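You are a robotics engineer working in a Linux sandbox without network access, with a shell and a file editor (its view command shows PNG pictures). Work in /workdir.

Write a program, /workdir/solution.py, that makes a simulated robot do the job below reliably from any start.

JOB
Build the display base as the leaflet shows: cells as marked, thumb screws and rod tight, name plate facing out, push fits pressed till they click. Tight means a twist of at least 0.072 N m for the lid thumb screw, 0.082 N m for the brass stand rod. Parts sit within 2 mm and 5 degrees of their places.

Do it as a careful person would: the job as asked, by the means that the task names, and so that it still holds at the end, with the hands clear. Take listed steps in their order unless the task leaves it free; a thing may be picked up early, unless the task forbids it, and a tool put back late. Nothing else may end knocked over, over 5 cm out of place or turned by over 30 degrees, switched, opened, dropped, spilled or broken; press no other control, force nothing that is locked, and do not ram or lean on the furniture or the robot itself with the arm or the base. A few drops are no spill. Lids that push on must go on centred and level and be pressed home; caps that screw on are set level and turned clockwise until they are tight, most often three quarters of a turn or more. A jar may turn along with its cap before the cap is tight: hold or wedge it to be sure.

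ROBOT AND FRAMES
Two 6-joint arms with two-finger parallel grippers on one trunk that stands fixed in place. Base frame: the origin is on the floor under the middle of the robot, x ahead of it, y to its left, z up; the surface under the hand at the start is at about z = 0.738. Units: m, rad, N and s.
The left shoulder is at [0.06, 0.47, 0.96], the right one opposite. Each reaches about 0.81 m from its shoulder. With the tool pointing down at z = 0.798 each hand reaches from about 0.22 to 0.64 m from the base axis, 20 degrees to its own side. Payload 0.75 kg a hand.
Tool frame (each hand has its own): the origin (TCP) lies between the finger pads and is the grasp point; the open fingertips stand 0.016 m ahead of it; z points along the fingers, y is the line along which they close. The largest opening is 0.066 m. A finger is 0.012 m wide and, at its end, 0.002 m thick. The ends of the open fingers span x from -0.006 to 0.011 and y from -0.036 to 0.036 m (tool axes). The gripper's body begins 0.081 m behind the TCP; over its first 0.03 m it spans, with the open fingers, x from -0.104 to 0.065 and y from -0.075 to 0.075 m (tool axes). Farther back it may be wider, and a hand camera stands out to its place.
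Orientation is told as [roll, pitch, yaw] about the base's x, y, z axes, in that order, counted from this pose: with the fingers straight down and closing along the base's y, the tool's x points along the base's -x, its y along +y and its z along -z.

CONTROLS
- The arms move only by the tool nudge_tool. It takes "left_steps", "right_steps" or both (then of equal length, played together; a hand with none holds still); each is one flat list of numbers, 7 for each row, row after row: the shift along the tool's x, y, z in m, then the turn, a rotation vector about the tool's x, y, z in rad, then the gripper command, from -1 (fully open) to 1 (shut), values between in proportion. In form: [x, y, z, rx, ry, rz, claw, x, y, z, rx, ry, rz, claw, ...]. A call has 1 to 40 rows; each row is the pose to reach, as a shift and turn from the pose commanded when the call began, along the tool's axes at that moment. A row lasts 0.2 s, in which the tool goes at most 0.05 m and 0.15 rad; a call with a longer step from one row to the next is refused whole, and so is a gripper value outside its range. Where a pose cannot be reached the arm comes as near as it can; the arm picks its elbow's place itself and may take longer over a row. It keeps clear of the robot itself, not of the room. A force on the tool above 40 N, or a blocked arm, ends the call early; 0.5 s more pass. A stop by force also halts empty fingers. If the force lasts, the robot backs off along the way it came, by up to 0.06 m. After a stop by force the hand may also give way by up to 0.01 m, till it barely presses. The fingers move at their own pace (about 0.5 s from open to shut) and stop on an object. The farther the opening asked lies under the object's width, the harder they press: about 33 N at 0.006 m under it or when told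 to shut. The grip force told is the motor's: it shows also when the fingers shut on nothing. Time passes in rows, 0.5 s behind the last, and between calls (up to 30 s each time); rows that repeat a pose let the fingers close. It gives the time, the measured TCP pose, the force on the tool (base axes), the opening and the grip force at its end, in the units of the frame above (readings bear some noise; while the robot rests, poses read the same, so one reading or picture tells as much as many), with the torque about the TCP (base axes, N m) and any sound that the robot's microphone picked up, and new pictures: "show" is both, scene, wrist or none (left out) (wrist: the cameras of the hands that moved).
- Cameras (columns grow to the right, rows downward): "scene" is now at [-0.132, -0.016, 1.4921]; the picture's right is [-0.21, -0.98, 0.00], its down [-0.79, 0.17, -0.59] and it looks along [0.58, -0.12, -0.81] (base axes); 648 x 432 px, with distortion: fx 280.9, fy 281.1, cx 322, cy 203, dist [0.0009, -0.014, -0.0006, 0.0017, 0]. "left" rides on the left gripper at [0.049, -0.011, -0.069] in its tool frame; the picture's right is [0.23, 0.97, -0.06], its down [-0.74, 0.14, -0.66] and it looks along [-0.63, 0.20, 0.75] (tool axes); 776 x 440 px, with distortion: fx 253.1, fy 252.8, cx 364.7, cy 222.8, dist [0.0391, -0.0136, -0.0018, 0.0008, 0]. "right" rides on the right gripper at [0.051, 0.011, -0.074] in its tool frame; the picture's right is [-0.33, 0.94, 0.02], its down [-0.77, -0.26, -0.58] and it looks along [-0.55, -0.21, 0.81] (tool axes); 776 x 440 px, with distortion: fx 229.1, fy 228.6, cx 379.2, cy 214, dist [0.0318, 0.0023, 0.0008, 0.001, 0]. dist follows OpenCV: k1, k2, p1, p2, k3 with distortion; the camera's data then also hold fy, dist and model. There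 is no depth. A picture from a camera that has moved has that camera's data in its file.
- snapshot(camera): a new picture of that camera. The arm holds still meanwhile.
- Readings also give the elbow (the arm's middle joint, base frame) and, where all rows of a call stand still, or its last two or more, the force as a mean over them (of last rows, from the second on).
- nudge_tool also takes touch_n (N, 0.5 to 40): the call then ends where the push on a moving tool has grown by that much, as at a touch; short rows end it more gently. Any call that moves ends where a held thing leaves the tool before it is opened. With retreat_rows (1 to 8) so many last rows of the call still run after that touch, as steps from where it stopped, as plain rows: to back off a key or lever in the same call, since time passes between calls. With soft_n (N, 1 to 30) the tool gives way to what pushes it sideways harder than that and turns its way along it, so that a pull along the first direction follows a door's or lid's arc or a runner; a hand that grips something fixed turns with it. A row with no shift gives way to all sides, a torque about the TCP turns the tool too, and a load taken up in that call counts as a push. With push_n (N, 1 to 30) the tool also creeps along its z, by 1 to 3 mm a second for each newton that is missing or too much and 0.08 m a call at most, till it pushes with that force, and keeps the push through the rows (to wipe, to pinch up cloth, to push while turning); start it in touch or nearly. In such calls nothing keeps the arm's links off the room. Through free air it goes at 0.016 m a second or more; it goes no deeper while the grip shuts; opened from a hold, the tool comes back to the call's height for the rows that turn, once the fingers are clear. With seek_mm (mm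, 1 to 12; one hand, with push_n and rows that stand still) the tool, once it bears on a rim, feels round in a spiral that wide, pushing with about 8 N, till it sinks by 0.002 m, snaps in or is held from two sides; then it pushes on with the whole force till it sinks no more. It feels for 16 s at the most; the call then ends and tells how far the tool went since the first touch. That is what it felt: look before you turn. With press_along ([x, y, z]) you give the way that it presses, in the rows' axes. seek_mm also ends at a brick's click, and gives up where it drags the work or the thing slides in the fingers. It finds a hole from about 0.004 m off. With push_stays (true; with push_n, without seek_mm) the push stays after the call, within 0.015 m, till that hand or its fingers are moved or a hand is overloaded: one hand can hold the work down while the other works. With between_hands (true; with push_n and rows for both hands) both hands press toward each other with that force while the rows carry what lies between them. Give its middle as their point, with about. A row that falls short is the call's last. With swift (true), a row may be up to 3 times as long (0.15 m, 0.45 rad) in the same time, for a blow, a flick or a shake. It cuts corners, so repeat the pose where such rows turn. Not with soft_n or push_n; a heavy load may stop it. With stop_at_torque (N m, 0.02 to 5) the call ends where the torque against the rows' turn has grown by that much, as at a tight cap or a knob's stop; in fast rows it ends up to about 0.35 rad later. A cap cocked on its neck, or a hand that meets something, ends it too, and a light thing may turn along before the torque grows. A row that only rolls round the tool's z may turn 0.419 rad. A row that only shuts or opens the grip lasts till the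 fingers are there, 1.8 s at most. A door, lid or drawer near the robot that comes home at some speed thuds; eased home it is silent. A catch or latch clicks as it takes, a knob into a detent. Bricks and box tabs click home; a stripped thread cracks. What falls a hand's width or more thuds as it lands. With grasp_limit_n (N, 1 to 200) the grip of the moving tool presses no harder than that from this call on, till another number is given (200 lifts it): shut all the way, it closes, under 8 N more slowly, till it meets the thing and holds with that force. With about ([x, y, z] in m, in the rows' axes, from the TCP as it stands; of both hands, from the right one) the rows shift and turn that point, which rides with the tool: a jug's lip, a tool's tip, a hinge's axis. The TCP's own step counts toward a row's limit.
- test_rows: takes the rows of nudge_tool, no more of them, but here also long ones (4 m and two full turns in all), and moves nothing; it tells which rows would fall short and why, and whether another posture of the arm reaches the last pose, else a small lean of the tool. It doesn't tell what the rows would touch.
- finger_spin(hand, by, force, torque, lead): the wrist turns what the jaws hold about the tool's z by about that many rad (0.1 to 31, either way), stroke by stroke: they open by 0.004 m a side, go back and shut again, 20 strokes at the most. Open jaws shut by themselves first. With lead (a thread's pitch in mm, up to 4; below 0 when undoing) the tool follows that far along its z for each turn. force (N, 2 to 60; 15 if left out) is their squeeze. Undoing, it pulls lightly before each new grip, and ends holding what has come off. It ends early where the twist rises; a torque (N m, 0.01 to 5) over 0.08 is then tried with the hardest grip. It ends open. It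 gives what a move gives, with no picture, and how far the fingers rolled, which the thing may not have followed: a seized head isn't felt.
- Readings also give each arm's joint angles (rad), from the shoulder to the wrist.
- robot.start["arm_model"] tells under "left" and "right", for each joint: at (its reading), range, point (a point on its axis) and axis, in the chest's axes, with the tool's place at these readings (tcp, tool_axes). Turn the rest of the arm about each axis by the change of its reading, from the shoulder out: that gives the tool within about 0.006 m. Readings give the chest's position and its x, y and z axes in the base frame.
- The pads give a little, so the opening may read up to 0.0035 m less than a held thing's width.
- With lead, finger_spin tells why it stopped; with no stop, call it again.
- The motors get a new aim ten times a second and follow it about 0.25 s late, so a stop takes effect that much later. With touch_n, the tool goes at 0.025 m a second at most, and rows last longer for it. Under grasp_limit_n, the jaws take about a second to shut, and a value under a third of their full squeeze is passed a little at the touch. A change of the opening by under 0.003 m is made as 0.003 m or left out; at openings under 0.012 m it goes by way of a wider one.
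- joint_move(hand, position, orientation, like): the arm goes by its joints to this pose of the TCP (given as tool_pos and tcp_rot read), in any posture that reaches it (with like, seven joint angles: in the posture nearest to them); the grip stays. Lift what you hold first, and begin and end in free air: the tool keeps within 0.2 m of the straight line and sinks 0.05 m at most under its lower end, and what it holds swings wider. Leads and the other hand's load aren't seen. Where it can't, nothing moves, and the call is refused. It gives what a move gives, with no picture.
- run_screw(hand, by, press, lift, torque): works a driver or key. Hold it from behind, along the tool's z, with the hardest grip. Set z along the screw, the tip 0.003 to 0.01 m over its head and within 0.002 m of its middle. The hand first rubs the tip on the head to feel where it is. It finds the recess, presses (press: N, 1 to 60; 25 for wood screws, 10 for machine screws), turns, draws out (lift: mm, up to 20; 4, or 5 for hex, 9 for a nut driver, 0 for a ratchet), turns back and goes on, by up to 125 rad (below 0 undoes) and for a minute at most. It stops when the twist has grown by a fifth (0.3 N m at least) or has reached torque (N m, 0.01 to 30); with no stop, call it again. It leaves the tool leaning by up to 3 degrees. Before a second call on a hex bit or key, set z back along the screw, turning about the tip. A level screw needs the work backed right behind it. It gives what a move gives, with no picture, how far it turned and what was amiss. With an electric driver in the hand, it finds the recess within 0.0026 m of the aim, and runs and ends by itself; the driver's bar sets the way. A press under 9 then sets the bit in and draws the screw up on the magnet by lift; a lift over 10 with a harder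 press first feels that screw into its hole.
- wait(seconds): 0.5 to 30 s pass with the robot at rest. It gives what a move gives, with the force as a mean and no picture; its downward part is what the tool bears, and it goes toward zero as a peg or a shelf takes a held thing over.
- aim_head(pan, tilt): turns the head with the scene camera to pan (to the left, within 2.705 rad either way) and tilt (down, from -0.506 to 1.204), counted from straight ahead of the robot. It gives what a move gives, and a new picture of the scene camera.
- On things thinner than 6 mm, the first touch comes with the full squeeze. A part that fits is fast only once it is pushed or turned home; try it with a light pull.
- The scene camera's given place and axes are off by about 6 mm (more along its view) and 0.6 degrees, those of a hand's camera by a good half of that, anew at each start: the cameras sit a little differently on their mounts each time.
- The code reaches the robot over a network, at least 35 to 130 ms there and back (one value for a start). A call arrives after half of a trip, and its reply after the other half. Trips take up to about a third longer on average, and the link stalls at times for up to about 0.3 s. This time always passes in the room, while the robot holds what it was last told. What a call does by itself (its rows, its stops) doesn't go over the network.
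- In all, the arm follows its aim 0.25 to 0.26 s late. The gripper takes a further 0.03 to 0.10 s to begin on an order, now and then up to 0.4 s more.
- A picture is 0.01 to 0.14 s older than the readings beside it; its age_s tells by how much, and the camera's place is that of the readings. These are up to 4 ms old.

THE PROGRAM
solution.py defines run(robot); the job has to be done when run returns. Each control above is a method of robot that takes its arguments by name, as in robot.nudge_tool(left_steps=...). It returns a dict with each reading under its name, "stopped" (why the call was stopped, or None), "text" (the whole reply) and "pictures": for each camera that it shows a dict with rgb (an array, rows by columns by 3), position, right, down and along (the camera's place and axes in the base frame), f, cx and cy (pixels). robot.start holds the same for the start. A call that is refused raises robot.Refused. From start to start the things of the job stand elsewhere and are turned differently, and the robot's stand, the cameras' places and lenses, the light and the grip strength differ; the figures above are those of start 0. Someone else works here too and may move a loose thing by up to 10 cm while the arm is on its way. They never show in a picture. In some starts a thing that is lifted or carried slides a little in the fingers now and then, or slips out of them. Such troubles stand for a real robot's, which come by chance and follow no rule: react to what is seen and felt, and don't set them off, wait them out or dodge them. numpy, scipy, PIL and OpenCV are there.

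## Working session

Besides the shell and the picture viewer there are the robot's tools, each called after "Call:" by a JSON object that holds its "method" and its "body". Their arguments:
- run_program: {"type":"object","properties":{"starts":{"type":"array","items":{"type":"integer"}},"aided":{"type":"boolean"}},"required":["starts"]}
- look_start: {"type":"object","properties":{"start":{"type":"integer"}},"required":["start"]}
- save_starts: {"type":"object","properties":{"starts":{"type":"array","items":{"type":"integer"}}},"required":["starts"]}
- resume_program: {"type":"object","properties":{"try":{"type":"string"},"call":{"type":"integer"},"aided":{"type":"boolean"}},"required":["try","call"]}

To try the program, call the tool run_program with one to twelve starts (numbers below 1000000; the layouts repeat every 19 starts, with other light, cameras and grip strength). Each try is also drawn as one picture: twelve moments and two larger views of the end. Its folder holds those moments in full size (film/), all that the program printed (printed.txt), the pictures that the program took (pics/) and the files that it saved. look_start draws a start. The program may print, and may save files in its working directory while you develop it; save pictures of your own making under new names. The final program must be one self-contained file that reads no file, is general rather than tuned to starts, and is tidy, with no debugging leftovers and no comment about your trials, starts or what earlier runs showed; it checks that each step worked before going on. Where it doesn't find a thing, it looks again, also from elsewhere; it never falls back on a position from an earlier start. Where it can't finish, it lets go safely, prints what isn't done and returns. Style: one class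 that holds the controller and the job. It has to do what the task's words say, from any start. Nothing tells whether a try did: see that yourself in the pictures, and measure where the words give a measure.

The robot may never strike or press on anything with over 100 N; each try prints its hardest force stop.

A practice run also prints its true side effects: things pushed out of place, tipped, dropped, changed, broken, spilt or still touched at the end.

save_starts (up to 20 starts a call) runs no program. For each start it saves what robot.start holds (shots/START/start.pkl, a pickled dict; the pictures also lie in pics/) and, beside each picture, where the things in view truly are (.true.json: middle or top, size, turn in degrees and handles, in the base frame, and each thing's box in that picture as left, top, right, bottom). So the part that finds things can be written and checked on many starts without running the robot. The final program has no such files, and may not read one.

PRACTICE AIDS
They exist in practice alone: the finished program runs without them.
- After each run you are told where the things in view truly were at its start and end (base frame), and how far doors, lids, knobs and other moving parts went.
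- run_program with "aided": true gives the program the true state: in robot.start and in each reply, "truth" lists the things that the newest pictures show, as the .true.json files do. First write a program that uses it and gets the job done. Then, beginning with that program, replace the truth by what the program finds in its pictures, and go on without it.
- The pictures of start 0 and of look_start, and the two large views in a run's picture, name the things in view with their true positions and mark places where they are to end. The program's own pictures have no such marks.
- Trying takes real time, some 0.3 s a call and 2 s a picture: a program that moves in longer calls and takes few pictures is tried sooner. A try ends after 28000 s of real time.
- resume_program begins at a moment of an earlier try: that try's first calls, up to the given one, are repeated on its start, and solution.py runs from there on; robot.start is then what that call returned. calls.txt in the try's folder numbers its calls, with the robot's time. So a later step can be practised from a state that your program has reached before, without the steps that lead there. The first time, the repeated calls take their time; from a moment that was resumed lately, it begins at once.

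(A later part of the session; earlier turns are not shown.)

```bash
cd /workdir && cat src/n_look.py src/o_plan.py src/p_handle.py
```

```text
    # ------------------------------------------------------------ looking

    def look(self, arm):
        """A new picture from a hand's camera, placed where the camera truly is."""
        view = make_view(self.robot.snapshot(camera=arm.hand)["pictures"][arm.hand])
        self.place_view(arm, view, arm.q, arm.width)
        return view

    def place_view(self, arm, view, q, width):
        view.arm, view.q, view.width, view.tool = arm, q, width, self.tool(arm, q)
        view.pose, view.cover = view.tool @ self.mount(arm), fingers_at(view.tool, width)

    def sighting_miss(self, arm, sighting, errors):
        """How far a camera pose that was measured lies from the one that the errors give."""
        camera, stretch = self.mount(arm, errors), 1.0
        if sighting.q is not None:
            camera = self.tool(arm, sighting.q, errors) @ camera
            stretch = arm.scale * (1 + errors[24]) / sighting.scale
        pivot = pose(p=stretch * sighting.pivot)
        return step_between(pivot, camera @ inv(pose(sighting.camera, stretch * sighting.camera[:3, 3])) @ pivot)

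    def sighting_slopes(self, arm, sighting, steps):
        miss = self.sighting_miss(arm, sighting, arm.errors)
        return miss, np.array([100 * (self.sighting_miss(arm, sighting, arm.errors + step / 100) - miss) for step in steps.T]).T

    def calibrate(self, arm, view):
        """Learns from where a picture shows the fingers and the kit how the arm's readings err."""
        known = [(self.box.model, self.box.pose), (self.mat.model, self.mat.pose)]
        ray = unit(view.tool[:3, 3] - view.pose[:3, 3])
        trials = ((None, moved_view(view, inv(view.tool)), fingers_at(np.eye(4), view.width), [], np.zeros(3)),
                  (view.q, view, known, self.scenery(self.box, self.mat), view.pose[:3, 3] - ray * view.pose[2, 3] / ray[2]))
        trials[0][1].cover = []
        for q, seen, things, others, pivot in trials:
            sighting = Record(q=q, camera=seen.pose, pivot=pivot, scale=self.scale)
            slopes = self.sighting_slopes(arm, sighting, arm.doubt)[1]
            doubt = np.linalg.cholesky(slopes @ slopes.T + spread(1, 0.3) ** 2)
            for rough in (1, 0.3):
                result = fit([moved_view(seen, sighting.camera @ inv(seen.pose))], things, others, pivot,
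                             rough * doubt + (1 - rough) * spread(1.5, 0.5))
                sighting.camera = inv(result.move) @ sighting.camera
            good = result.share > 0.55 and result.count > 60
            if good:
                sighting.weights = np.linalg.inv(np.linalg.cholesky(result.covariance + spread(0.2, 0.06) ** 2))
                arm.sightings.append(sighting)
        for _ in range(2):
            weight, pull = np.eye(len(arm.sizes)), arm.errors / (arm.sizes + 1e-12)
            for sighting in arm.sightings:
                miss, slopes = (sighting.weights @ a for a in self.sighting_slopes(arm, sighting, np.diag(arm.sizes)))
                trust = 1 / (1 + miss @ miss / 20) if hasattr(sighting, "used") else 1.0
                weight, pull, sighting.used = weight + trust * slopes.T @ slopes, pull + trust * slopes.T @ miss, True
            arm.errors = arm.errors - arm.sizes * np.linalg.solve(weight, pull)
        arm.doubt = arm.sizes[:, None] * np.linalg.cholesky(np.linalg.inv(weight))
        if arm.sizes[24]:
            self.set_scale(arm.scale * (1 + arm.errors[24]))
        return good

    def set_scale(self, scale):
        self.scale = scale
        self.mat = Record(kind="mat", model=solid(mat_shapes(), scale), pose=np.eye(4))
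        self.box = Record(kind="box", model=solid(box_shapes(), scale), pose=np.eye(4))

    def vantage(self, arm, point, distance, lowest, earlier=()):
        """A pose of the tool from which its camera sees a point well, unlike the earlier postures given."""
        random = np.random.default_rng(len(earlier))
        mount, options = self.mount(arm), []
        sight = unit(mount[:3, :3] @ (0, -0.3, 1) * (1, 0.3, 1))
        for _ in range(500):
            R = turn(np.r_[random.normal(size=2) * 0.35, 0]) @ rz(random.uniform(0, 2 * math.pi)) @ POINTING_DOWN
            far = distance * random.uniform(1, 1.25)
            T = pose(R, point - R @ (mount[:3, 3] + far * sight))
            q = self.joints(arm, T)
            if q is not None and T[2, 3] > lowest and R[2, 2] < -0.7:
                novelty = min([norm((q - other) * (1, 1, 1, 2, 1, 0.7)) for other in earlier] + [1.3])
                cost = 5 * (R @ sight)[2] + 2 * far / distance - novelty + 0.1 * norm(q - arm.q) + 3 * max(0.7 - q[2], 0)
                options.append((cost, len(options), T))
        for _, _, T in sorted(options):
            if self.clearance(arm, T, 0.03) >= 0.025:
                return T
        return None

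    def survey(self):
        """Finds the kit from the head, then looks it over with both hands, which also calibrates them."""
        for arm in self.arms.values():
            arm.mount = inv(arm.read) @ make_view(self.robot.start["pictures"][arm.hand]).pose
            self.jump(arm, pose(POINTING_DOWN, PARK[arm.hand]))
            arm.parked = True
        for pan, tilt in ((-0.1, 0.9), (0.2, 1.0), (-0.4, 0.8)):
            view = make_view(self.take(self.robot.aim_head(pan=pan, tilt=tilt))["pictures"]["scene"])
            self.kit, scale, share = find_kit(view)
            if share > 0.45:
                break
        else:
            raise Setback("the kit is not to be seen")
        self.set_scale(scale)
        self.furniture = find_leaflet(moved_view(view, inv(self.kit)))
        views = []
        for hand, side in (("right", 1), ("left", -1)):
            arm = self.call_up(self.arms[hand])
            arm.scale = self.scale
            arm.sizes[24] *= not views
            postures, good = [], 0
            for x, y in SURVEY_SPOTS:
                T = self.vantage(arm, np.array([side * x, y, 0]) * MM, 0.26, 0.2 if good else 0.23, postures)
                if T is not None:
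                    self.travel(arm, T)
                    postures.append(arm.q)
                    views.append(self.look(arm))
                    good += self.calibrate(arm, views[-1])
            if good < 3:
                raise Setback(f"the {hand} hand's camera does not make out the kit")
            arm.scale, arm.sizes[24], arm.errors[24] = self.scale, 0, 0
        for view in views:
            self.place_view(view.arm, view, view.q, view.width)
        return views

    def search(self, views):
        """Adds the missing parts that the views show to those that are known."""
        for view in views:
            expect(view, self.scenery() + self.furniture)
        for kind in MAIN_COLOURS:
            wanted = COUNTS[kind] - sum(part.kind == kind for part in self.parts)
            model = solid(PART_SHAPES[kind], self.scale)
            for find in find_parts(views, kind, model, self.scenery() + self.furniture, wanted)[:wanted] if wanted else []:
                if find.score > 0.65:
                    self.parts.append(Record(kind=kind, model=model, pose=find.pose, step=None))
                    for view in views:
                        expect_too(view, model, find.pose)

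    def observe(self, arm):
        """A new picture, by whose view of the kit the arm's place is corrected for the work at hand."""
        view = self.look(arm)
        fixed = [self.mat, self.box, *(part for part in self.parts if part.step is not None)]
        held = [(arm.load.model, view.tool @ arm.load.in_hand)] if arm.load else []
        result = fit([view], [(thing.model, thing.pose) for thing in fixed], self.scenery(*fixed) + held,
                     apply(view.tool, TIP), spread(1.0, 0.25))
        if result.share > 0.5:
            arm.errors[:6] = step_between(np.eye(4), inv(result.move) @ stepped(np.eye(4), arm.errors[:6]))
            self.place_view(arm, view, view.q, view.width)
        view.result = result
        return view

    def refit(self, views, thing, doubt, others=()):
        """Where pictures show a thing near its known pose, and the share of its edges that they show there."""
        middle = apply(thing.pose, thing.model.middle)
        best = None
        for rough in (0.3, 1):
            result = fit(views, [(thing.model, thing.pose)], [*self.scenery(thing), *others], middle, rough * doubt, 3)
            if not best or result.share > best.share + 0.03:
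                best = result
        T = best.move @ thing.pose
        result = fit(views, [(thing.model, T)], [*self.scenery(thing), *others], apply(T, thing.model.middle), 0.3 * doubt, 3, False)
        return result.move @ T, result.share

    # ------------------------------------------------------------ choosing grasps

    def grasps(self, kind):
        """All ways to take a part: the tool's turn in the part's frame and what GRIPS tells."""
        return [Record(R=rz(angle * DEG) @ ry(pitch * DEG) @ POINTING_DOWN, point=np.array(point) * self.scale * MM,
                       width=width * self.scale * MM, depths=np.array(depths) * MM, cost=0.1 * rank)
                for rank, (point, angles, width, depths) in enumerate(GRIPS[kind])
                for angle in angles for pitch in np.arange(-135, 136, 7.5)]

    def grasp_pose(self, grasp, P, depth):
        """The pose of the tool that grips a part lying at P."""
        return P @ pose(grasp.R, grasp.point) @ pose(p=depth * UP - TIP)

    def strain(self, q, T):
        """How awkward a posture is."""
        tilt = math.acos(np.clip(-T[2, 2], -1, 1))
        return (tilt ** 2 + 0.3 * tilt + 3 * max(0.75 - q[2], 0) + 3 * max(0.5 - q[4], 0)
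                + 2 * max(abs(q[5]) - 2.7, 0) + 0.02 * abs(q[5]))

    def station(self, part, P, margin=4 * MM):
        """How each arm can hold a part at P, as {(hand, grasp): [(cost, part pose)]}, leaving obstacles for later."""
        fold, ways = SYMMETRY[part.kind], {}
        poses = [P @ pose(rz(2 * math.pi * k / fold)) for k in range(fold)]
        for (number, grasp), S in itertools.product(enumerate(self.grasps(part.kind)), poses):
            _, slant, rise = S[2, :3] @ grasp.R
            if rise < 0.05 and abs(slant) < 0.55:
                T = self.grasp_pose(grasp, S, grasp.depths[0])
                for arm in self.arms.values():
                    q = self.joints(arm, T)
                    if q is not None and q[2] > 0.5 and abs(q[5]) < 2.95:
                        ways.setdefault((arm.hand, number), []).append((self.strain(q, T) + 4 * slant ** 2, S))
        return Record(pose=P, margin=margin, checked={}, obstacles=self.scenery(part) + self.furniture,
                      ways={key: sorted(way, key=lambda option: option[0]) for key, way in ways.items()})

    def clear_way(self, station, key, grasp, depth):
        """The cheapest way of a station for one arm and grasp in which the hand has room: (cost, part pose) or None."""
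        if (key, depth) not in station.checked:
            arm, best = self.arms[key[0]], None
            for cost, S in station.ways[key]:
                if best and cost >= best[0]:
                    break
                T = self.grasp_pose(grasp, S, depth)
                opening = grasp.width + 2 * station.margin
                room = self.room(T, opening, station.obstacles)
                if room < 0.8 * MM:
                    opening = grasp.width + 3.5 * MM
                    room, cost = self.room(T, opening, station.obstacles), cost + 0.6
                cost += 0.2 * max(2 - room / MM, 0)
                if room > 0.3 * MM and (not best or cost < best[0]) and self.line(arm, T, shifted(T, 0.05 * UP)):
                    best = (cost, S, opening)
            station.checked[key, depth] = best
        return station.checked[key, depth]

    def room(self, T, width, obstacles):
        """The gap left round the hand at T and on its way up from there; its body needs more than its fingers."""
        gap = 3 * MM
        for rise in (0, 0.012, 0.035):
            *fingers, body = hand_at(shifted(T, rise * UP), width)
            gap = min(gap_between([body], obstacles, gap + 4 * MM) - 4 * MM, gap_between(fingers, obstacles, gap))
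            if gap < 0:
                break
        return gap

    def link(self, part, start, end):
        """The best single grasp that takes a part from one station to another, or None."""
        grasps, best = self.grasps(part.kind), None
        keys = sorted((start.ways[key][0][0] + end.ways[key][0][0] + grasps[key[1]].cost, key)
                      for key in start.ways if key in end.ways)
        for least, key in keys:
            grasp = grasps[key[1]]
            for rank, depth in enumerate(grasp.depths):
                if best and least + 0.15 * rank + 0.05 >= best.cost:
                    break
                own = hand_at(self.grasp_pose(grasp, np.eye(4), depth), grasp.width + 8 * MM)
                if gap_between(own, [(part.model, np.eye(4))], MM) < 0.6 * MM:
                    continue
                pick = self.clear_way(start, key, grasp, depth)
                place = pick and self.clear_way(end, key, grasp, depth)
                if place and (not best or pick[0] + place[0] + grasp.cost + 0.15 * rank < best.cost):
                    best = Record(cost=pick[0] + place[0] + grasp.cost + 0.15 * rank, arm=self.arms[key[0]], grasp=grasp,
                                  depth=depth, start=pick[1], end=place[1], opening=pick[2], release=place[2], final=True)
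        return best

    def free_spots(self, part):
        """Places on the mat with room to put a part down, those within easy reach of both arms first."""
        shoulders = np.array([apply(inv(self.kit), SHOULDER[hand])[:2] for hand in HANDS])
        size = norm(part.model.high - part.model.low) / 2
        x, y = np.meshgrid(np.arange(-0.36, 0.37, 0.015), np.arange(-0.135, 0.1, 0.015))
        spots = np.c_[x.ravel(), y.ravel(), np.full(x.size, MM)]
        room = np.minimum(0.4 * self.scale - abs(spots[:, 0]), 0.15 * self.scale - abs(spots[:, 1] + 0.02)) + 0.01
        spots = apply(self.mat.pose, spots)
        for model, T in self.scenery(part):
            points = apply(T, model.frame)
            points = points[points[:, 2] > MM, :2][::2]
            room = np.minimum(room, norm(spots[:, None, :2] - points).min(1, initial=1))
        cost = norm(spots[:, None, :2] - shoulders).max(1) + 4 * np.maximum(size + 0.03 - room, 0)
        chosen = []
        for spot in spots[np.argsort(cost)][room[np.argsort(cost)] > size + 0.005]:
            if len(chosen) < 5 and all(norm(spot - other) > 0.06 for other in chosen):
                chosen.append(spot * (1, 1, 0))
        return chosen

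    def route(self, part, goal):
        """The next carry toward a goal: straight there, or else to a spot from which one more carry will do."""
        start, end = self.station(part, part.pose), self.station(part, goal, 2.5 * MM)
        best = self.link(part, start, end)
        for spot in self.free_spots(part):
            if best and best.cost < (1.9 if best.final else 5):
                break
            for rest in rest_poses(part.kind, part.model, FACES[part.kind][part.kind == "rod"], 8):
                between = self.station(part, shifted(rest, spot))
                first = self.link(part, start, between)
                second = first and self.link(part, between, end)
                if second and (not best or 0.6 * first.cost + second.cost + 0.7 < best.cost):
                    best = first
                    best.cost, best.final = 0.6 * first.cost + second.cost + 0.7, False
            if best:
                break
        if not best:
            raise Setback(f"no grasp takes the {part.kind} to its place")
        return best

    # ------------------------------------------------------------ picking up and putting down

    def grip(self, arm, width):
        arm.claw = float(np.clip(1 - 2 * width / OPENING, -1, 1))
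        self.send(arm, [arm.aim] * 2)

    def pick(self, part, plan):
        arm, grasp = self.call_up(plan.arm), plan.grasp
        part.pose = plan.start
        arm.claw = float(max(1 - 2 * (grasp.width + 0.025) / OPENING, -1))
        self.travel(arm, shifted(self.grasp_pose(grasp, part.pose, plan.depth), 0.045 * UP))
        views = [self.observe(arm)]
        part.pose, share = self.refit(views, part, spread((3, 3, 1.5), (3, 3, 8)))
        self.grip(arm, plan.opening)
        T = self.grasp_pose(grasp, part.pose, plan.depth)
        self.settle(arm, shifted(T, 0.015 * UP), TIP, 0.7 * MM, 3)
        self.settle(arm, T, TIP, 0.6 * MM, 3)
        views.append(self.look(arm))
        part.pose, share = self.refit(views[::-1], part, spread((2, 2, 1.5), (3, 3, 5)))
        self.grip(arm, 0)
        held = inv(self.tool(arm)) @ part.pose
        point = apply(held, grasp.point) * (1, 0, 1)
        part.in_hand = pose(turn_onto(held[:3, :3] @ grasp.R[:, 1], np.array([0, 1.0, 0])) @ held[:3, :3], point) @ pose(p=-grasp.point)
        arm.load = part
        self.check_hold(arm, self.look(arm))
        self.slide(arm, shifted(self.tool(arm), 0.045 * UP), learn=False)
        self.check_hold(arm, self.look(arm))

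    def check_hold(self, arm, view):
        part = arm.load
        part.pose = view.tool @ part.in_hand
        part.pose, share = self.refit([view], part, spread((3, 0.6, 2), (3, 6, 3), view.tool))
        part.in_hand = inv(view.tool) @ part.pose

    def press(self, arm, q, forces):
        """Leans down on what the hand touches, with one force after the other (N), holding the joints near q."""
        down = -arm_frames(arm.hand, q)[1][2] / STIFFNESS
        return self.send(arm, [self.resting_aim(arm, q) + down * force for force in forces])

    def goal(self, step):
        kind, support, place, _ = step
        support = next(thing for thing in (self.box, *self.parts) if thing.kind == support)
        return support, support.pose @ pose(place, place[:3, 3] * self.scale * MM)
```

```bash
cd /workdir && cat solution.py dev/hooks.py dev/devrun.py dev/mock.py dev/off.py dev/ed.py mont.py
```

```text
import sys; sys.path.insert(0,'/workdir/dev')
from devrun import *
def place(b,step,forces=(5,10,15,20,25,30)):
    kind=step[0];sup,G=b.goal(step);t=time.time()
    plan,part=min(((b.route(p,G),p) for p in b.parts if p.kind==kind and p.step is None),key=lambda x:x[0].cost)
    log('=====',kind,plan.arm.hand,'cost %.2f'%plan.cost,plan.final,plan.grasp.point*1e3,plan.depth,'tilt',[round(math.acos(-b.grasp_pose(plan.grasp,S,0)[2,2])/DEG) for S in (plan.start,plan.end)],'%.0fs'%(time.time()-t))
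    b.pick(part,plan);a=plan.arm;log('width',a.width*1e3,plan.grasp.width*1e3);var=inv(G)@plan.end;touch=step[3]*MM*b.scale
    T=lambda h:shifted(b.goal(step)[1]@var,h*UP)@inv(part.in_hand)
    def st(n): log('  >>',n,step_between(b.goal(step)[1]@var,b.tool(a)@part.in_hand)*U,'w %.1f'%(a.width*1e3),'F',a.force)
    b.travel(a,T(touch+.035));b.check_hold(a,b.observe(a))
    b.settle(a,T(touch+.004),part.in_hand[:3,3],.6*MM,3);v=b.observe(a);b.check_hold(a,v)
    if sup is not b.box: sup.pose,_=b.refit([v],sup,spread(1.5,1),[(part.model,part.pose)])
    b.settle(a,T(touch+.002),part.in_hand[:3,3],.3*MM,6);st('above')
    b.slide(a,T(max(touch-.005,0)),.002,learn=False);st('probe')
    if touch>.01: b.slide(a,T(0),.002,learn=False);st('down')
    for F in forces:
        h=(b.tool(a)@part.in_hand)[2,3]-G[2,3];r=b.press(a,b.joints(a,T(h)),[F-2,F,F]);st(F)
        if r or 'click' in b.heard: break
    b.heard='';b.check_hold(a,b.look(a));st('pressed')
    b.press(a,a.q,[F/2,0]);b.grip(a,plan.release);part.pose=b.tool(a)@part.in_hand;a.load=None
    b.slide(a,shifted(b.tool(a),.035*UP),learn=False);b.grip(a,.05);part.pose,_=b.refit([b.observe(a)],part,spread(3,5));part.step=STEPS.index(step) if 0 else 1
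    log('  final',step_between(b.goal(step)[1]@var,part.pose)*U,[(t['name'],t['centre'],t['foot_top_z'],t['yaw'],t['tilt']) for t in b.robot.reply['truth'] if kind in t['name'] or 'box' in t['name']]);save(b)
def run(robot):
    t=time.time();b=fresh(restore(Dev,robot,'/workdir/runs/007_start0/state_survey.pkl',37));b.search(views_of(b,'007_start0'));save(b)
    for step in STEPS[:2]: place(b,step)
    print('calls',b.robot.n,'time',time.time()-t,b.robot.wall)
"""development wrapper: builds the sources, logs calls, saves and restores the controller state"""
import glob,sys,time,pickle,os,types,json,traceback
os.environ['OMP_NUM_THREADS']=os.environ['OPENBLAS_NUM_THREADS']='1'
def source(): return ''.join(open(f).read() for f in sorted(glob.glob('/workdir/src/*.py')))
def module(path=None):
    m=types.ModuleType('built');sys.modules['built']=m;t=source();path=path or '/workdir/tmp/built.py';open(path,'w').write(t)
    exec(compile(t,path,'exec'),m.__dict__);m.cv2.setNumThreads(1);m.np.set_printoptions(precision=2,suppress=True,linewidth=200);return m
class Proxy:
    def __init__(s,robot,n=0): s._r=robot;s.n=n;s.start=robot.start;s.Refused=robot.Refused;s.truth={};s.last=robot.start;s.wall=0;s.note(robot.start)
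    def note(s,r):
        t=r.get('truth')
        if t:
            for x in (t if isinstance(t,list) else t['things']):
                if 'size' in x:
                    L=s.truth.setdefault(x['name'],[]);L[:]=[u for u in L if sum((a-b)**2 for a,b in zip(u['centre'],x['centre']))>.01**2]+[x]
    def __getattr__(s,k):
        f=getattr(s._r,k)
        def g(**kw):
            t=time.time()
            try: r=f(**kw)
            finally: s.n+=1;s.wall+=time.time()-t
            s.note(r)
            if 'left_width' in r: s.last=r
            s.reply=r
            return r
        return g
def log(*a):
    with open('log.txt','a') as f: print(*a,file=f)
def save(b,name=None):
    d={k:v for k,v in vars(b).items() if k!='robot'};d['_truth']=b.robot.truth
    pickle.dump(d,open(f'state_{name or b.robot.n}.pkl','wb'));log('== saved state at call',b.robot.n)
def restore(cls,robot,path,n):
    b=cls.__new__(cls);d=pickle.load(open(path,'rb'));b.robot=Proxy(robot,n);b.robot.truth=d.pop('_truth');vars(b).update(d);return b
from hooks import *
m=module(os.path.abspath('built.py'));globals().update({k:v for k,v in vars(m).items() if k[0]!='_'})
U=np.array([1e3,1e3,1e3,57.3,57.3,57.3])
class Dev(Builder):
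    def follow(s,arm,path,**kw):
        q0=arm.q
        try: super().follow(arm,path,**kw)
        finally:
            log(f' [{s.robot.n}] follow',arm.hand[0],len(path),'to',s.tool(arm)[:3,3]*1e3,'miss',step_between(s.tool(arm,path[-1]),s.tool(arm))*U,'F',arm.force)
            with open('servo.pkl','ab') as f: pickle.dump((arm.hand,q0,path,arm.aim,arm.q,arm.lead.copy()),f)
    def calibrate(s,arm,view):
        t=time.time();A=s.tool(arm);g=super().calibrate(arm,view)
        log(f' [{s.robot.n}] calib',g,step_between(A,s.tool(arm))*U,'scale %.4f'%s.scale,'%.1fs'%(time.time()-t));return g
    def report(s):
        for a in s.arms.values():
            log(a.hand,'base',a.errors[:6]*U,'off',a.errors[6:12]*57.3,'sag',a.errors[12:18]*1e3,'mount',a.errors[18:24]*U,'\n lead',a.lead.T*1e3)
            for g in a.sightings: e=s.sighting_miss(a,g,a.errors);log('   ','kit' if g.q is not None else 'fin',e*U,round(norm(g.weights@e),1))
def slim(views): return [Record(**{**vars(v),'rgb':v.rgb.astype(np.float16),'log':None,'arm':v.arm.hand}) for v in views]
sys.path.insert(0,'/workdir');from mont import mont
CROPS=[]
def crop(v,c,half,things=(),others=(),size=300,gamma=1,label=''):
    u=project(v,c);h=half*v.f[0]/apply(inv(v.pose),c)[2];k=size/(2*h);R=-np.eye(2)
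    A=np.c_[k*R,size/2-k*R@u]
    im=cv2.warpAffine(v.rgb[...,::-1].astype(np.float32),A,(size,size),flags=cv2.INTER_CUBIC)
    im=(255*(im.clip(0,255)/255)**gamma).astype(np.uint8)
    for th,col in zip((things,others),((0,255,0),(255,255,0))):
      if th:
        for p in visible_edges(v,th,others if th is things else things,max(1.2,8/k)).pixel@A[:,:2].T+A[:,2]: cv2.circle(im,tuple(int(round(x*8)) for x in p),4,col,-1,cv2.LINE_AA,3)
    cv2.putText(im,label,(3,13),0,.45,(0,255,255),1)
    return im
def dump(im,name):
    os.makedirs('crops',exist_ok=True);cv2.imwrite(f'crops/{len(CROPS):03d}_{name}.png',im);CROPS.append(name)
def _refit(s,views,thing,doubt,others=()):
    t=time.time();T,share=Builder.refit(s,views,thing,doubt,others);M=pose(p=thing.model.middle);d=step_between(thing.pose@M,T@M)
    if thing is views[0].arm.load: R=views[0].tool[:3,:3].T;d=np.r_[R@d[:3],R@d[3:]]
    log(f' [{s.robot.n}] refit',thing.kind,'held' if thing is views[0].arm.load else '','%.2f'%share,d*U,'at',(T@M)[:3,3]*1e3,'crop',len(CROPS),'%.1fs'%(time.time()-t))
    dump(crop(views[0],(T@M)[:3,3],max(.028,.6*norm(thing.model.high-thing.model.low)),[(thing.model,T)],[*s.scenery(thing),*others],340,.8,f'{len(CROPS)} [{s.robot.n}] {thing.kind} {share:.2f}'),thing.kind)
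    return T,share
def _observe(s,arm):
    A=s.tool(arm)@pose(p=TIP);v=Builder.observe(s,arm);log(f' [{s.robot.n}] observe %.2f'%v.result.share,v.result.count,step_between(A,s.tool(arm)@pose(p=TIP))*U);return v
def _take(s,reply):
    r=Builder.take(s,reply);x=[l for l in reply.get('text','').splitlines() if l[:5] not in ('left_','right','chest','clock','head ') and 'pic' not in l.lower()]
    if x and hasattr(s,'kit'): log(f' [{s.robot.n}] TEXT',' | '.join(x)[:400])
    return r
Dev.refit,Dev.observe,Dev.take=_refit,_observe,_take
def views_of(b,run):
    V=pickle.load(open(f'/workdir/runs/{run}/views.pkl','rb'))
    for v in V: v.rgb=v.rgb.astype(np.float32);v.log=np.log(v.rgb+12);v.arm=b.arms[v.arm]
    return V
def fresh(b):
    bp,mp=b.box.pose,b.mat.pose;b.set_scale(b.scale);b.box.pose,b.mat.pose=bp,mp
    for p in b.parts: p.model=solid(PART_SHAPES[p.kind],b.scale)
    return b
from hooks import *
NAMES={'base lid':'lid','name plate':'plate','battery cell':'cell','dimmer board':'board','flasher module':'flasher','lid thumb screw':'screw','dimmer cap':'cap','uplight lamp':'lamp','brass stand rod':'rod','hull mount':'mount'}
def truths(st):
    L=[]
    for c in ('scene','left','right'):
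        for t in json.load(open(f'/workdir/shots/{st%19}/pics/000_{c}.true.json'))['things']:
            if not any(t['name']==u['name'] and t['centre']==u['centre'] for u in L): L.append(t)
    return L
def true_kit(m,L):
    tr={t['name']:t for t in L};b=tr['display base box']
    return m.pose(m.rz(b['yaw']*m.DEG),(*b['centre'][:2],b['foot_top_z'][0])),tr['display base board']['size'][0]/.8
def true_parts(m,L,s):
    K,_=true_kit(m,L);out=[];np=m.np
    for t in L:
        k=NAMES.get(t['name'])
        if not k: continue
        mod=m.solid(m.PART_SHAPES[k],s);R=m.rz(t['yaw']*m.DEG)
        if k=='cell': R=R@m.ry(np.pi/2)
        elif t['tilt']>50: R=R@m.rz(np.pi/2)@m.ry(np.pi/2)
        out.append(m.Record(kind=k,model=mod,pose=m.inv(K)@m.pose(R,t['centre'])@m.pose(p=-(mod.low+mod.high)/2),tilt=t['tilt'],seat=None))
    return out
def mock(m,st):
    L=truths(st);b=m.Builder(m.Record(start=pickle.load(open(f'/workdir/shots/{st}/start.pkl','rb'))));b.kit,s=true_kit(m,L);b.set_scale(s)
    b.parts=true_parts(m,L,s);v=m.make_view(b.robot.start['pictures']['scene']);b.furniture=m.find_leaflet(m.moved_view(v,m.inv(m.find_kit(v)[0])));return b
def load_run(m,run,name='survey'):
    np=m.np;b=m.Builder.__new__(m.Builder);d=pickle.load(open(f'/workdir/runs/{run}/state_{name}.pkl','rb'));d.pop('_truth');vars(b).update(d);b.set_scale(b.scale)
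    V=pickle.load(open(f'/workdir/runs/{run}/views.pkl','rb'))
    for v in V: v.rgb=v.rgb.astype(np.float32);v.log=np.log(v.rgb+12);v.arm=b.arms[v.arm]
    return b,V

def survey_run(st): return {0:'007',13:'007'}.get(st,'011' if st<10 else '012')+f'_start{st}'
def layout(m,st):
    b,V=load_run(m,survey_run(st));L=truths(st);K,s=true_kit(m,L);return b,V,true_parts(m,L,s),s
"""offline helpers"""
import sys;sys.path.insert(0,'/workdir/dev');sys.path.insert(0,'/workdir')
from mock import *
from mont import mont
m=module()
globals().update({k:v for k,v in vars(m).items() if k[0]!='_'})
U=np.array([1e3,1e3,1e3,57.3,57.3,57.3])
def crop(v,c,half,things=(),others=(),size=300,gamma=1,label='',upright=True):
    """crop round the world point c, half in m"""
    u=project(v,c);h=half*v.f[0]/apply(inv(v.pose),c)[2];k=size/(2*h)
    d=unit(project(v,c+1e-3*UP)-u) if upright else np.array([0,1.])
    R=np.array([[-d[1],d[0]],[-d[0],-d[1]]])
    A=np.c_[k*R,size/2-k*R@u]
    im=cv2.warpAffine(v.rgb[...,::-1].astype(np.float32),A,(size,size),flags=cv2.INTER_CUBIC)
    im=(255*(im.clip(0,255)/255)**gamma).astype(np.uint8)
    if things:
        for p in visible_edges(v,things,others,max(1.2,6/k)).pixel@A[:,:2].T+A[:,2]: cv2.circle(im,tuple(int(round(x*8)) for x in p),5,(0,255,0),-1,cv2.LINE_AA,3)
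    cv2.putText(im,label,(3,13),0,.45,(0,255,255),1)
    return im
def show(ims,cols=4): mont(ims,'/workdir/tmp/a.png',cols,rot=False)
def centre(p): return apply(p.pose,(p.model.low+p.model.high)/2)
def near(V,c,n): return sorted([v for v in V if at_pixels(v.valid,project(v,c)) and cast(v.cover,v.pose[:3,3],unit(c-v.pose[:3,3])[None])[3][0]<0],key=lambda v:norm(v.pose[:3,3]-c))[:n]
def gt(st):
    b,V,P,s=layout(m,st)
    for p,(k,T) in zip(P,pickle.load(open('/workdir/tmp/gt.pkl','rb'))[0][st]): p.pose=T
    return b,V,P
def sub(f,a,b):
    import glob;f,=glob.glob('/workdir/src/'+f+'*.py') if len(f)<3 else [f]
    t=open(f).read();assert t.count(a)==1,(f,a,t.count(a));open(f,'w').write(t.replace(a,b))
def between(f,a,b,new):
    """replaces from the start of a up to the start of b"""
    import glob;f,=glob.glob('/workdir/src/'+f+'*.py') if len(f)<3 else [f]
    t=open(f).read();assert t.count(a)==1,(f,a,t.count(a));i=t.index(a);j=t.index(b,i+1) if b else len(t);open(f,'w').write(t[:i]+new+t[j:])
import sys,cv2,numpy as np
def mont(files,out,cols=2,sc=1.0,rot=True,crop=None):
    ims=[]
    for f in files:
        im=cv2.imread(f) if isinstance(f,str) else f
        if crop: im=im[crop[1]:crop[3],crop[0]:crop[2]]
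        if rot: im=im[::-1,::-1]
        im=cv2.resize(np.ascontiguousarray(im),None,fx=sc,fy=sc,interpolation=cv2.INTER_CUBIC if sc>1 else cv2.INTER_AREA)
        if isinstance(f,str): cv2.putText(im,f.split('/')[-1][:-4],(3,14),0,0.5,(0,255,255),1)
        ims.append(im)
    h=max(i.shape[0] for i in ims);w=max(i.shape[1] for i in ims)
    rows=(len(ims)+cols-1)//cols
    M=np.zeros((rows*h,cols*w,3),np.uint8)
    for k,i in enumerate(ims): M[k//cols*h:k//cols*h+i.shape[0],k%cols*w:k%cols*w+i.shape[1]]=i
    cv2.imwrite(out,M)
if __name__=='__main__':
    import argparse
    a=argparse.ArgumentParser();a.add_argument('f',nargs='+');a.add_argument('-o',default='/workdir/tmp/a.png');a.add_argument('-c',type=int,default=2);a.add_argument('-s',type=float,default=1);a.add_argument('-n',action='store_true');a.add_argument('-k',default=None)
    a=a.parse_args();mont(a.f,a.o,a.c,a.s,not a.n,[int(v) for v in a.k.split(',')] if a.k else None)
```

View /workdir/start0/pics/000_scene.png

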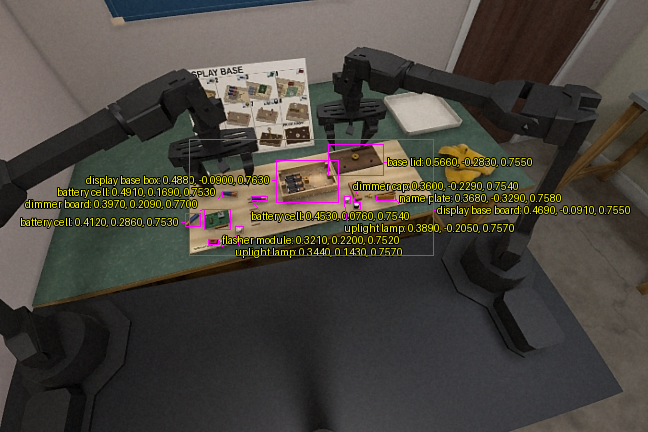

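```bash
cd /workdir && cat runs/013_start0/log.txt | cut -c1-230 | head -120; ls runs/013_start0; ls tmp pics | head -80
```

```text
== saved state at call 37
===== cell left cost 0.75 True [  0.     0.   -10.75] 0.003 tilt [22, 23] 2s
 [38] TEXT left joints allow a turn about the tool's z of: [2.793, -3.316]
 [38] follow l 26 to [-365.74  -39.13   64.11] miss [-0.59  1.48  1.46  0.43  0.09 -0.11] F [ 1.3 -1.2  1.6]
 [39] observe 0.81 81 [-0.23 -0.84 -1.74 -0.08  0.06 -0.2 ]
 [39] refit cell  0.84 [-0.04  0.01 -0.73  0.44 -0.55 -0.31] at [-380.17  -52.95    6.12] crop 0 0.0s
 [40] TEXT left joints allow a turn about the tool's z of: [2.793, -3.316]
 [41] TEXT left joints allow a turn about the tool's z of: [2.793, -3.316]
 [41] follow l 6 to [-364.39  -41.45   32.64] miss [ 0.83 -0.68  0.48 -0.13  0.07  0.31] F [0.7 0.3 2.2]
 [42] TEXT left joints allow a turn about the tool's z of: [2.793, -3.316]
 [42] follow l 2 to [-365.53  -40.64   32.84] miss [-0.31  0.13  0.69  0.05 -0.02 -0.61] F [ 1.5 -1.4 -2.3]
 [43] TEXT left joints allow a turn about the tool's z of: [2.793, -3.316]
 [43] follow l 5 to [-363.92  -40.35   17.32] miss [ 1.3   0.42  0.16 -0.17  0.03 -0.07] F [-4.9  4.1  1.8]
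 [44] TEXT left joints allow a turn about the tool's z of: [2.793, -3.316]
 [44] follow l 1 to [-365.15  -39.92   16.75] miss [ 0.07  0.85 -0.41 -0.03  0.2  -0.21] F [ 7.  -3.8 -3.3]
 [45] TEXT left joints allow a turn about the tool's z of: [2.793, -3.316]
 [45] follow l 2 to [-364.93  -41.32   16.89] miss [ 0.29 -0.55 -0.27 -0.26 -0.18  0.21] F [ 6.2 -4.4 -3.3]
 [46] refit cell  0.76 [-0.01  0.37 -0.78  0.93 -1.15  0.15] at [-380.18  -52.57    5.34] crop 1 0.1s
 [47] TEXT left joints allow a turn about the tool's z of: [2.793, -3.316]
 [48] refit cell held 0.83 [-0.05  0.11 -0.03 -0.43 -0.49  0.97] at [-379.59  -53.21    5.36] crop 2 0.0s
 [49] TEXT left joints allow a turn about the tool's z of: [2.793, -3.316]
 [49] follow l 7 to [-363.91  -42.48   61.07] miss [ 0.96 -1.26 -0.41 -0.56 -0.1  -0.08] F [ 0.8 -0.7 -4.5]
 [50] refit cell held 0.93 [ 0.06 -0.04 -0.14 -0.05 -0.18  0.12] at [-378.61  -54.6    50.2 ] crop 3 0.0s
width 12.200000000000001 13.677461578439404
 [51] TEXT left joints allow a turn about the tool's z of: [5.411, -0.698]
 [51] follow l 30 to [-59.33 -26.9   73.48] miss [ 1.1   0.8   1.18  0.19 -0.22 -0.  ] F [ 2.3 -2.6  1.7]
 [52] observe 0.91 390 [0.19 1.87 1.36 0.12 0.02 0.29]
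 [52] refit cell held 0.90 [ 0.01  0.07  0.01  0.21  0.34 -0.48] at [-39.55 -24.69  64.95] crop 4 0.1s
 [53] TEXT left joints allow a turn about the tool's z of: [5.236, -0.698]
 [53] follow l 6 to [-59.65 -27.23  43.81] miss [ 0.73  0.22  2.39  0.16 -0.5   0.36] F [ 0.9 -1.9  1.3]
 [54] TEXT left joints allow a turn about the tool's z of: [5.236, -0.698]
 [54] follow l 2 to [-61.29 -27.35  41.11] miss [-0.91  0.1  -0.32  0.32  0.1  -0.14] F [-6.7  9.   1.8]
 [55] TEXT left joints allow a turn about the tool's z of: [5.236, -0.698]
 [55] follow l 2 to [-61.35 -27.56  41.16] miss [-0.96 -0.11 -0.26 -0.01  0.11 -0.01] F [-8.   8.7  0.9]
 [56] observe 0.90 376 [-0.   -0.1  -0.2  -0.08  0.06  0.05]
 [56] refit cell held 0.93 [ 0.17 -0.04 -0.49 -0.08  0.53  0.17] at [-41.91 -27.52  31.35] crop 5 0.1s
 [57] TEXT left joints allow a turn about the tool's z of: [5.236, -0.698]
 [57] follow l 2 to [-60.41 -27.53  38.94] miss [-0.16  0.02 -0.15  0.06  0.05 -0.02] F [-8.1  8.6  0.8]
  >> above [-0.17  0.02 10.62  0.06  0.05 -0.02] w 12.2 F [-8.1  8.6  0.8]
 [58] TEXT left joints allow a turn about the tool's z of: [5.236, -0.698]
 [58] follow l 4 to [-60.   -27.45  33.47] miss [ 0.25  0.1   1.38 -0.04  0.06 -0.03] F [-6.7  8.4  4. ]
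  >> probe [ 0.24  0.08  5.14 -0.04  0.06 -0.03] w 12.2 F [-6.7  8.4  4. ]
 [59] TEXT left joints allow a turn about the tool's z of: [5.236, -0.698]
  >> 5 [ 0.12  0.12  3.88 -0.04 -0.04  0.12] w 12.2 F [ 6.9 -6.8  4.7]
 [60] TEXT left joints allow a turn about the tool's z of: [5.236, -0.698]
  >> 10 [ 0.06 -0.11  3.88 -0.25  0.07  0.  ] w 12.2 F [-2.6  2.3  6. ]
 [61] TEXT left joints allow a turn about the tool's z of: [5.236, -0.698] | heard: snap
  >> 15 [-0.5  -0.63  0.48 -0.73  0.25  0.08] w 12.2 F [ 1.1 -0.4  9.4]
 [62] TEXT left joints allow a turn about the tool's z of: [5.236, -0.698]
  >> 20 [-0.13 -0.49 -0.17 -0.63  0.09  0.27] w 12.2 F [  8.4 -10.8  16.8]
 [63] TEXT left joints allow a turn about the tool's z of: [5.236, -0.698]
  >> 25 [-0.45 -0.59 -0.62 -0.63 -0.02  0.3 ] w 12.2 F [ 12.1 -13.9  22.5]
 [64] TEXT left joints allow a turn about the tool's z of: [5.236, -0.698]
  >> 30 [-0.74 -0.8  -0.69 -0.73 -0.02  0.26] w 12.2 F [ 10.6 -13.1  25.1]
 [65] refit cell held 0.87 [ 0.44 -0.1  -0.25 -0.01 -2.56  0.04] at [-41.32 -28.04  18.28] crop 6 0.1s
  >> pressed [-0.44 -0.69 -0.28 -0.76  2.54  0.21] w 12.2 F [ 10.6 -13.1  25.1]
 [66] TEXT left joints allow a turn about the tool's z of: [5.236, -0.698]
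 [67] TEXT left joints allow a turn about the tool's z of: [5.236, -0.698]
 [68] TEXT left joints allow a turn about the tool's z of: [5.411, -0.698]
 [68] follow l 6 to [-61.32 -28.63  57.14] miss [-0.7  -0.19 -5.13 -0.18  0.34 -0.09] F [ 1.1 -1.4 -3. ]
 [69] TEXT left joints allow a turn about the tool's z of: [5.411, -0.698]
 [70] observe 0.93 543 [-0.22  0.17  0.24 -0.01 -0.16  0.02]
 [70] refit cell  0.92 [-0.    0.45 -0.74 -0.02  0.65 -0.34] at [-40.9  -27.77  17.29] crop 7 0.0s
  final [-0.02 -0.42 -1.27 -0.81  2.96 -0.24] [('battery cell', [0.458, -0.051, 0.765], [0.757, 0.773], -85.0, 11), ('battery cell', [0.491, 0.169, 0.754], [0.745, 0.762], -112.0, 12), ('battery cell', [0.453, 0.076, 0.754], [0.74
== saved state at call 70
===== cell left cost 1.13 True [  0.     0.   -10.75] 0.003 tilt [28, 30] 2s
 [71] TEXT left joints allow a turn about the tool's z of: [4.712, -1.396]
 [71] follow l 10 to [-187.9   -21.46   60.83] miss [ 0.76  0.16 -1.69 -0.05  0.17 -0.06] F [ 7.2 -4.7 -1.6]
 [72] observe 0.85 187 [-0.13 -0.28 -1.26 -0.06 -0.07  0.1 ]
 [72] refit cell  0.96 [-0.43 -0.2  -0.87  0.15  0.87  0.49] at [-168.86  -25.24    6.58] crop 8 0.0s
 [73] TEXT left joints allow a turn about the tool's z of: [4.712, -1.396]
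 [74] TEXT left joints allow a turn about the tool's z of: [4.712, -1.396]
 [74] follow l 6 to [-187.92  -22.73   31.09] miss [ 1.05 -0.7  -0.88 -0.2  -0.25 -0.15] F [0.3 0.3 2.2]
 [75] TEXT left joints allow a turn about the tool's z of: [4.712, -1.396]
 [75] follow l 2 to [-189.01  -22.18   31.  ] miss [-0.05 -0.15 -0.97 -0.05  0.07  0.07] F [ 7.3 -5.3 -4.3]
 [76] TEXT left joints allow a turn about the tool's z of: [4.712, -1.396]
 [76] follow l 4 to [-188.    -21.69   18.29] miss [ 0.97  0.33  1.31 -0.04 -0.09  0.  ] F [-5.7  3.8  2.4]
 [77] TEXT left joints allow a turn about the tool's z of: [4.712, -1.396]
 [77] follow l 2 to [-188.46  -21.17   16.56] miss [ 0.51  0.85 -0.42  0.05 -0.14  0.31] F [ 1.  -0.6  2.2]
 [78] TEXT left joints allow a turn about the tool's z of: [4.712, -1.396]
 [78] follow l 2 to [-189.08  -22.61   16.17] miss [-0.12 -0.59 -0.8  -0.13  0.05 -0.34] F [ 4.2 -4.1 -4.5]
 [79] refit cell  0.86 [ 0.51 -0.04 -1.02  0.07  0.42  0.03] at [-168.34  -25.28    5.56] crop 9 0.1s
 [80] TEXT left joints allow a turn about the tool's z of: [4.712, -1.396]
 [81] refit cell held 0.97 [ 0.7  -0.14 -1.85  0.09 -0.67 -0.15] at [-168.56  -25.19    7.52] crop 10 0.0s
 [82] TEXT left joints allow a turn about the tool's z of: [4.712, -1.222]
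 [82] follow l 7 to [-189.1   -22.5    62.58] miss [-0.12 -0.51 -0.99 -0.07  0.03 -0.21] F [ 1.4 -0.6 -3.2]
 [83] refit cell held 0.95 [ 0.13 -0.07 -0.44 -0.06 -0.11  0.11] at [-168.78  -25.71   51.96] crop 11 0.1s
width 11.9 13.677461578439404
 [84] TEXT left joints allow a turn about the tool's z of: [5.236, -0.873]
 [84] follow l 10 to [-63.45  -1.47  72.43] miss [-1.36 -1.28  0.8  -0.17  0.09 -0.41] F [-6.2  7.1  2.1]
 [85] observe 0.96 421 [ 0.37  0.37  1.08  0.22  0.19 -0.18]
 [85] refit cell held 0.86 [-0.01  0.2   0.04  0.06 -0.2  -0.1 ] at [-41.88  -1.33  64.12] crop 12 0.1s
 [86] TEXT left joints allow a turn about the tool's z of: [5.061, -0.873]
 [86] follow l 6 to [-63.61  -1.23  37.24] miss [-1.49 -1.28 -3.36 -0.3   0.43  0.01] F [-5.9  5.5  1.8]
 [87] TEXT left joints allow a turn about the tool's z of: [5.061, -0.873]
 [87] follow l 2 to [-60.29   1.66  43.2 ] miss [ 1.84  1.61  2.61  0.25 -0.31  0.09] F [-0.4 -0.3 -3.6]
 [88] TEXT left joints allow a turn about the tool's z of: [5.061, -0.873]
 [88] follow l 2 to [-62.16  -1.44  38.82] miss [-0.04 -1.49 -1.78 -0.32  0.02 -0.04] F [ 0.3  0.5 -3.6]
 [89] observe 0.92 474 [ 0.28 -0.06 -0.01 -0.12 -0.11 -0.05]
 [89] refit cell held 0.91 [-0.04 -0.21 -0.03 -0.12 -0.84  0.2 ] at [-40.7   -1.41  29.58] crop 13 0.1s
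 [90] TEXT left joints allow a turn about the tool's z of: [5.061, -0.873]
 [90] follow l 3 to [-61.24  -0.1   37.09] miss [ 0.97  0.15 -1.19 -0.01  0.14  0.04] F [  9.2 -10.5  -5.3]
 [91] TEXT left joints allow a turn about the tool's z of: [5.061, -0.873]
 [91] follow l 2 to [-61.66   0.22  37.04] miss [ 0.55  0.47 -1.24  0.08  0.2   0.22] F [ 9.  -8.6 -4.4]
 [92] TEXT left joints allow a turn about the tool's z of: [5.061, -0.873]
 [92] follow l 2 to [-61.55   0.52  37.98] miss [ 0.67  0.77 -0.3   0.08  0.08  0.16] F [ 9.1 -8.2 -5.4]
 [93] TEXT left joints allow a turn about the tool's z of: [5.061, -0.873]
 [93] follow l 1 to [-61.55   0.52  37.98] miss [ 0.67  0.77 -0.3   0.08  0.08  0.16] F [ 8.8 -8.9 -4. ]
 [94] TEXT left joints allow a turn about the tool's z of: [5.061, -0.873]
 [94] follow l 1 to [-62.4    1.18  38.4 ] miss [-0.19  1.43  0.12  0.15  0.06 -0.03] F [ 7.  -6.8 -3.4]
 [95] TEXT left joints allow a turn about the tool's z of: [5.061, -0.873]
 [95] follow l 2 to [-60.83  -0.46  37.79] miss [ 1.38 -0.21 -0.49  0.24 -0.05 -0.12] F [ 10.3 -10.4  -3.9]
  >> above [ 1.39 -0.22 10.32  0.24 -0.05 -0.12] w 11.9 F [ 10.3 -10.4  -3.9]
 [96] TEXT left joints allow a turn about the tool's z of: [5.061, -0.873]
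 [96] follow l 4 to [-62.21   0.24  33.45] miss [-0.    0.49  2.17  0.17 -0.22 -0.17] F [ 0.9 -0.4  3.6]
  >> probe [ 0.03  0.45  6.04  0.17 -0.21 -0.17] w 11.9 F [ 0.9 -0.4  3.6]
 [97] TEXT left joints allow a turn about the tool's z of: [5.061, -0.873]
  >> 5 [-0.09  0.15  5.82 -0.11 -0.18  0.19] w 11.9 F [ 1.7 -3.2  1.2]
 [98] TEXT left joints allow a turn about the tool's z of: [5.061, -0.873]
  >> 10 [-0.4  -0.39  5.51 -0.2  -0.12  0.08] w 11.9 F [0.  0.  4.8]
built.py
calls.txt
crops
film
film.png
log.txt
pics
printed.txt
servo.pkl
solution.py
state_108.pkl
state_37.pkl
state_70.pkl
pics:

tmp:
V.pkl
V_004_start0.pkl
V_004_start13.pkl
V_006_start0.pkl
a.png
built.py
built0.py
built10.py
d_bak.py
err.pkl
err.py
err2.py
err3.py
err4.py
err5.py
err6.py
gt.pkl
l2.png
l6.png
lay.py
lay2.py
lay3.py
o1
o1.txt
o2
o2.txt
servo.py
t1.py
t2.py
t3.py
t4.py
t5.py
t6.py
t7.py
t8.py
t9.py
```

```bash
cd /workdir && grep -v "TEXT.*\]$" runs/013_start0/log.txt | cut -c1-330 | tail -14; python mont.py runs/013_start0/crops/00[5-7]*.png runs/013_start0/crops/009*.png runs/013_start0/crops/01[0345]*.png -c 4 -n; grep -n -i "dither\|decay" -r runs/*/solution.py dev tmp/*.py | head -5
```

```text
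  >> probe [ 0.03  0.45  6.04  0.17 -0.21 -0.17] w 11.9 F [ 0.9 -0.4  3.6]
  >> 5 [-0.09  0.15  5.82 -0.11 -0.18  0.19] w 11.9 F [ 1.7 -3.2  1.2]
  >> 10 [-0.4  -0.39  5.51 -0.2  -0.12  0.08] w 11.9 F [0.  0.  4.8]
  >> 15 [-0.46 -0.55  3.71 -0.56  0.13  0.3 ] w 11.9 F [ 1.4 -1.5  9. ]
  >> 20 [-0.89 -1.02  1.88 -0.65  0.03  0.28] w 12.2 F [ 8.5 -9.8 12.4]
  >> 25 [-0.9  -1.06  1.94 -0.65 -0.08  0.29] w 12.2 F [ 4.4 -5.2 17.3]
  >> 30 [-1.18 -1.32  1.9  -0.8   0.03  0.3 ] w 12.2 F [ 1.2 -3.2 23.8]
 [103] refit cell held 0.88 [ 0.57 -0.04 -0.78 -0.02  3.36  0.02] at [-42.    -1.26  21.43] crop 14 0.1s
  >> pressed [-1.12 -1.26  2.86 -0.79 -3.33  0.3 ] w 12.2 F [ 1.2 -3.2 23.8]
 [106] follow l 6 to [-62.75  -0.82  63.74] miss [ 0.43  0.15 -0.43  0.02  0.02 -0.22] F [ 0.6  0.1 -3.6]
 [108] observe 0.90 615 [0.72 0.44 0.21 0.11 0.06 0.11]
 [108] refit cell  0.93 [ 0.66  0.3  -0.82 -0.02  1.38  0.22] at [-41.1   -0.45  20.47] crop 15 0.0s
  final [-0.22 -0.45  1.9  -0.75 -2.19  0.35] [('battery cell', [0.457, -0.05, 0.765], [0.757, 0.773], -85.0, 11), ('battery cell', [0.49, 0.17, 0.754], [0.746, 0.761], -112.0, 7), ('battery cell', [0.484, -0.048, 0.768], [0.758, 0.777], -85.0, 9), ('display base box', [0.487, -0.089, 0.763], [0.747, 0.78], -86.0, 0)]
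== saved state at call 108
runs/009_start0/solution.py:15:    test('dither',[F*(-1)**k*x for k,x in enumerate(np.linspace(2.5,0,24))]+[0*F])
runs/009_start0/solution.py:16:    test('dither2',[F*(-1)**(k//2)*x for k,x in enumerate(np.linspace(2,0,36))]+[0*F])
```

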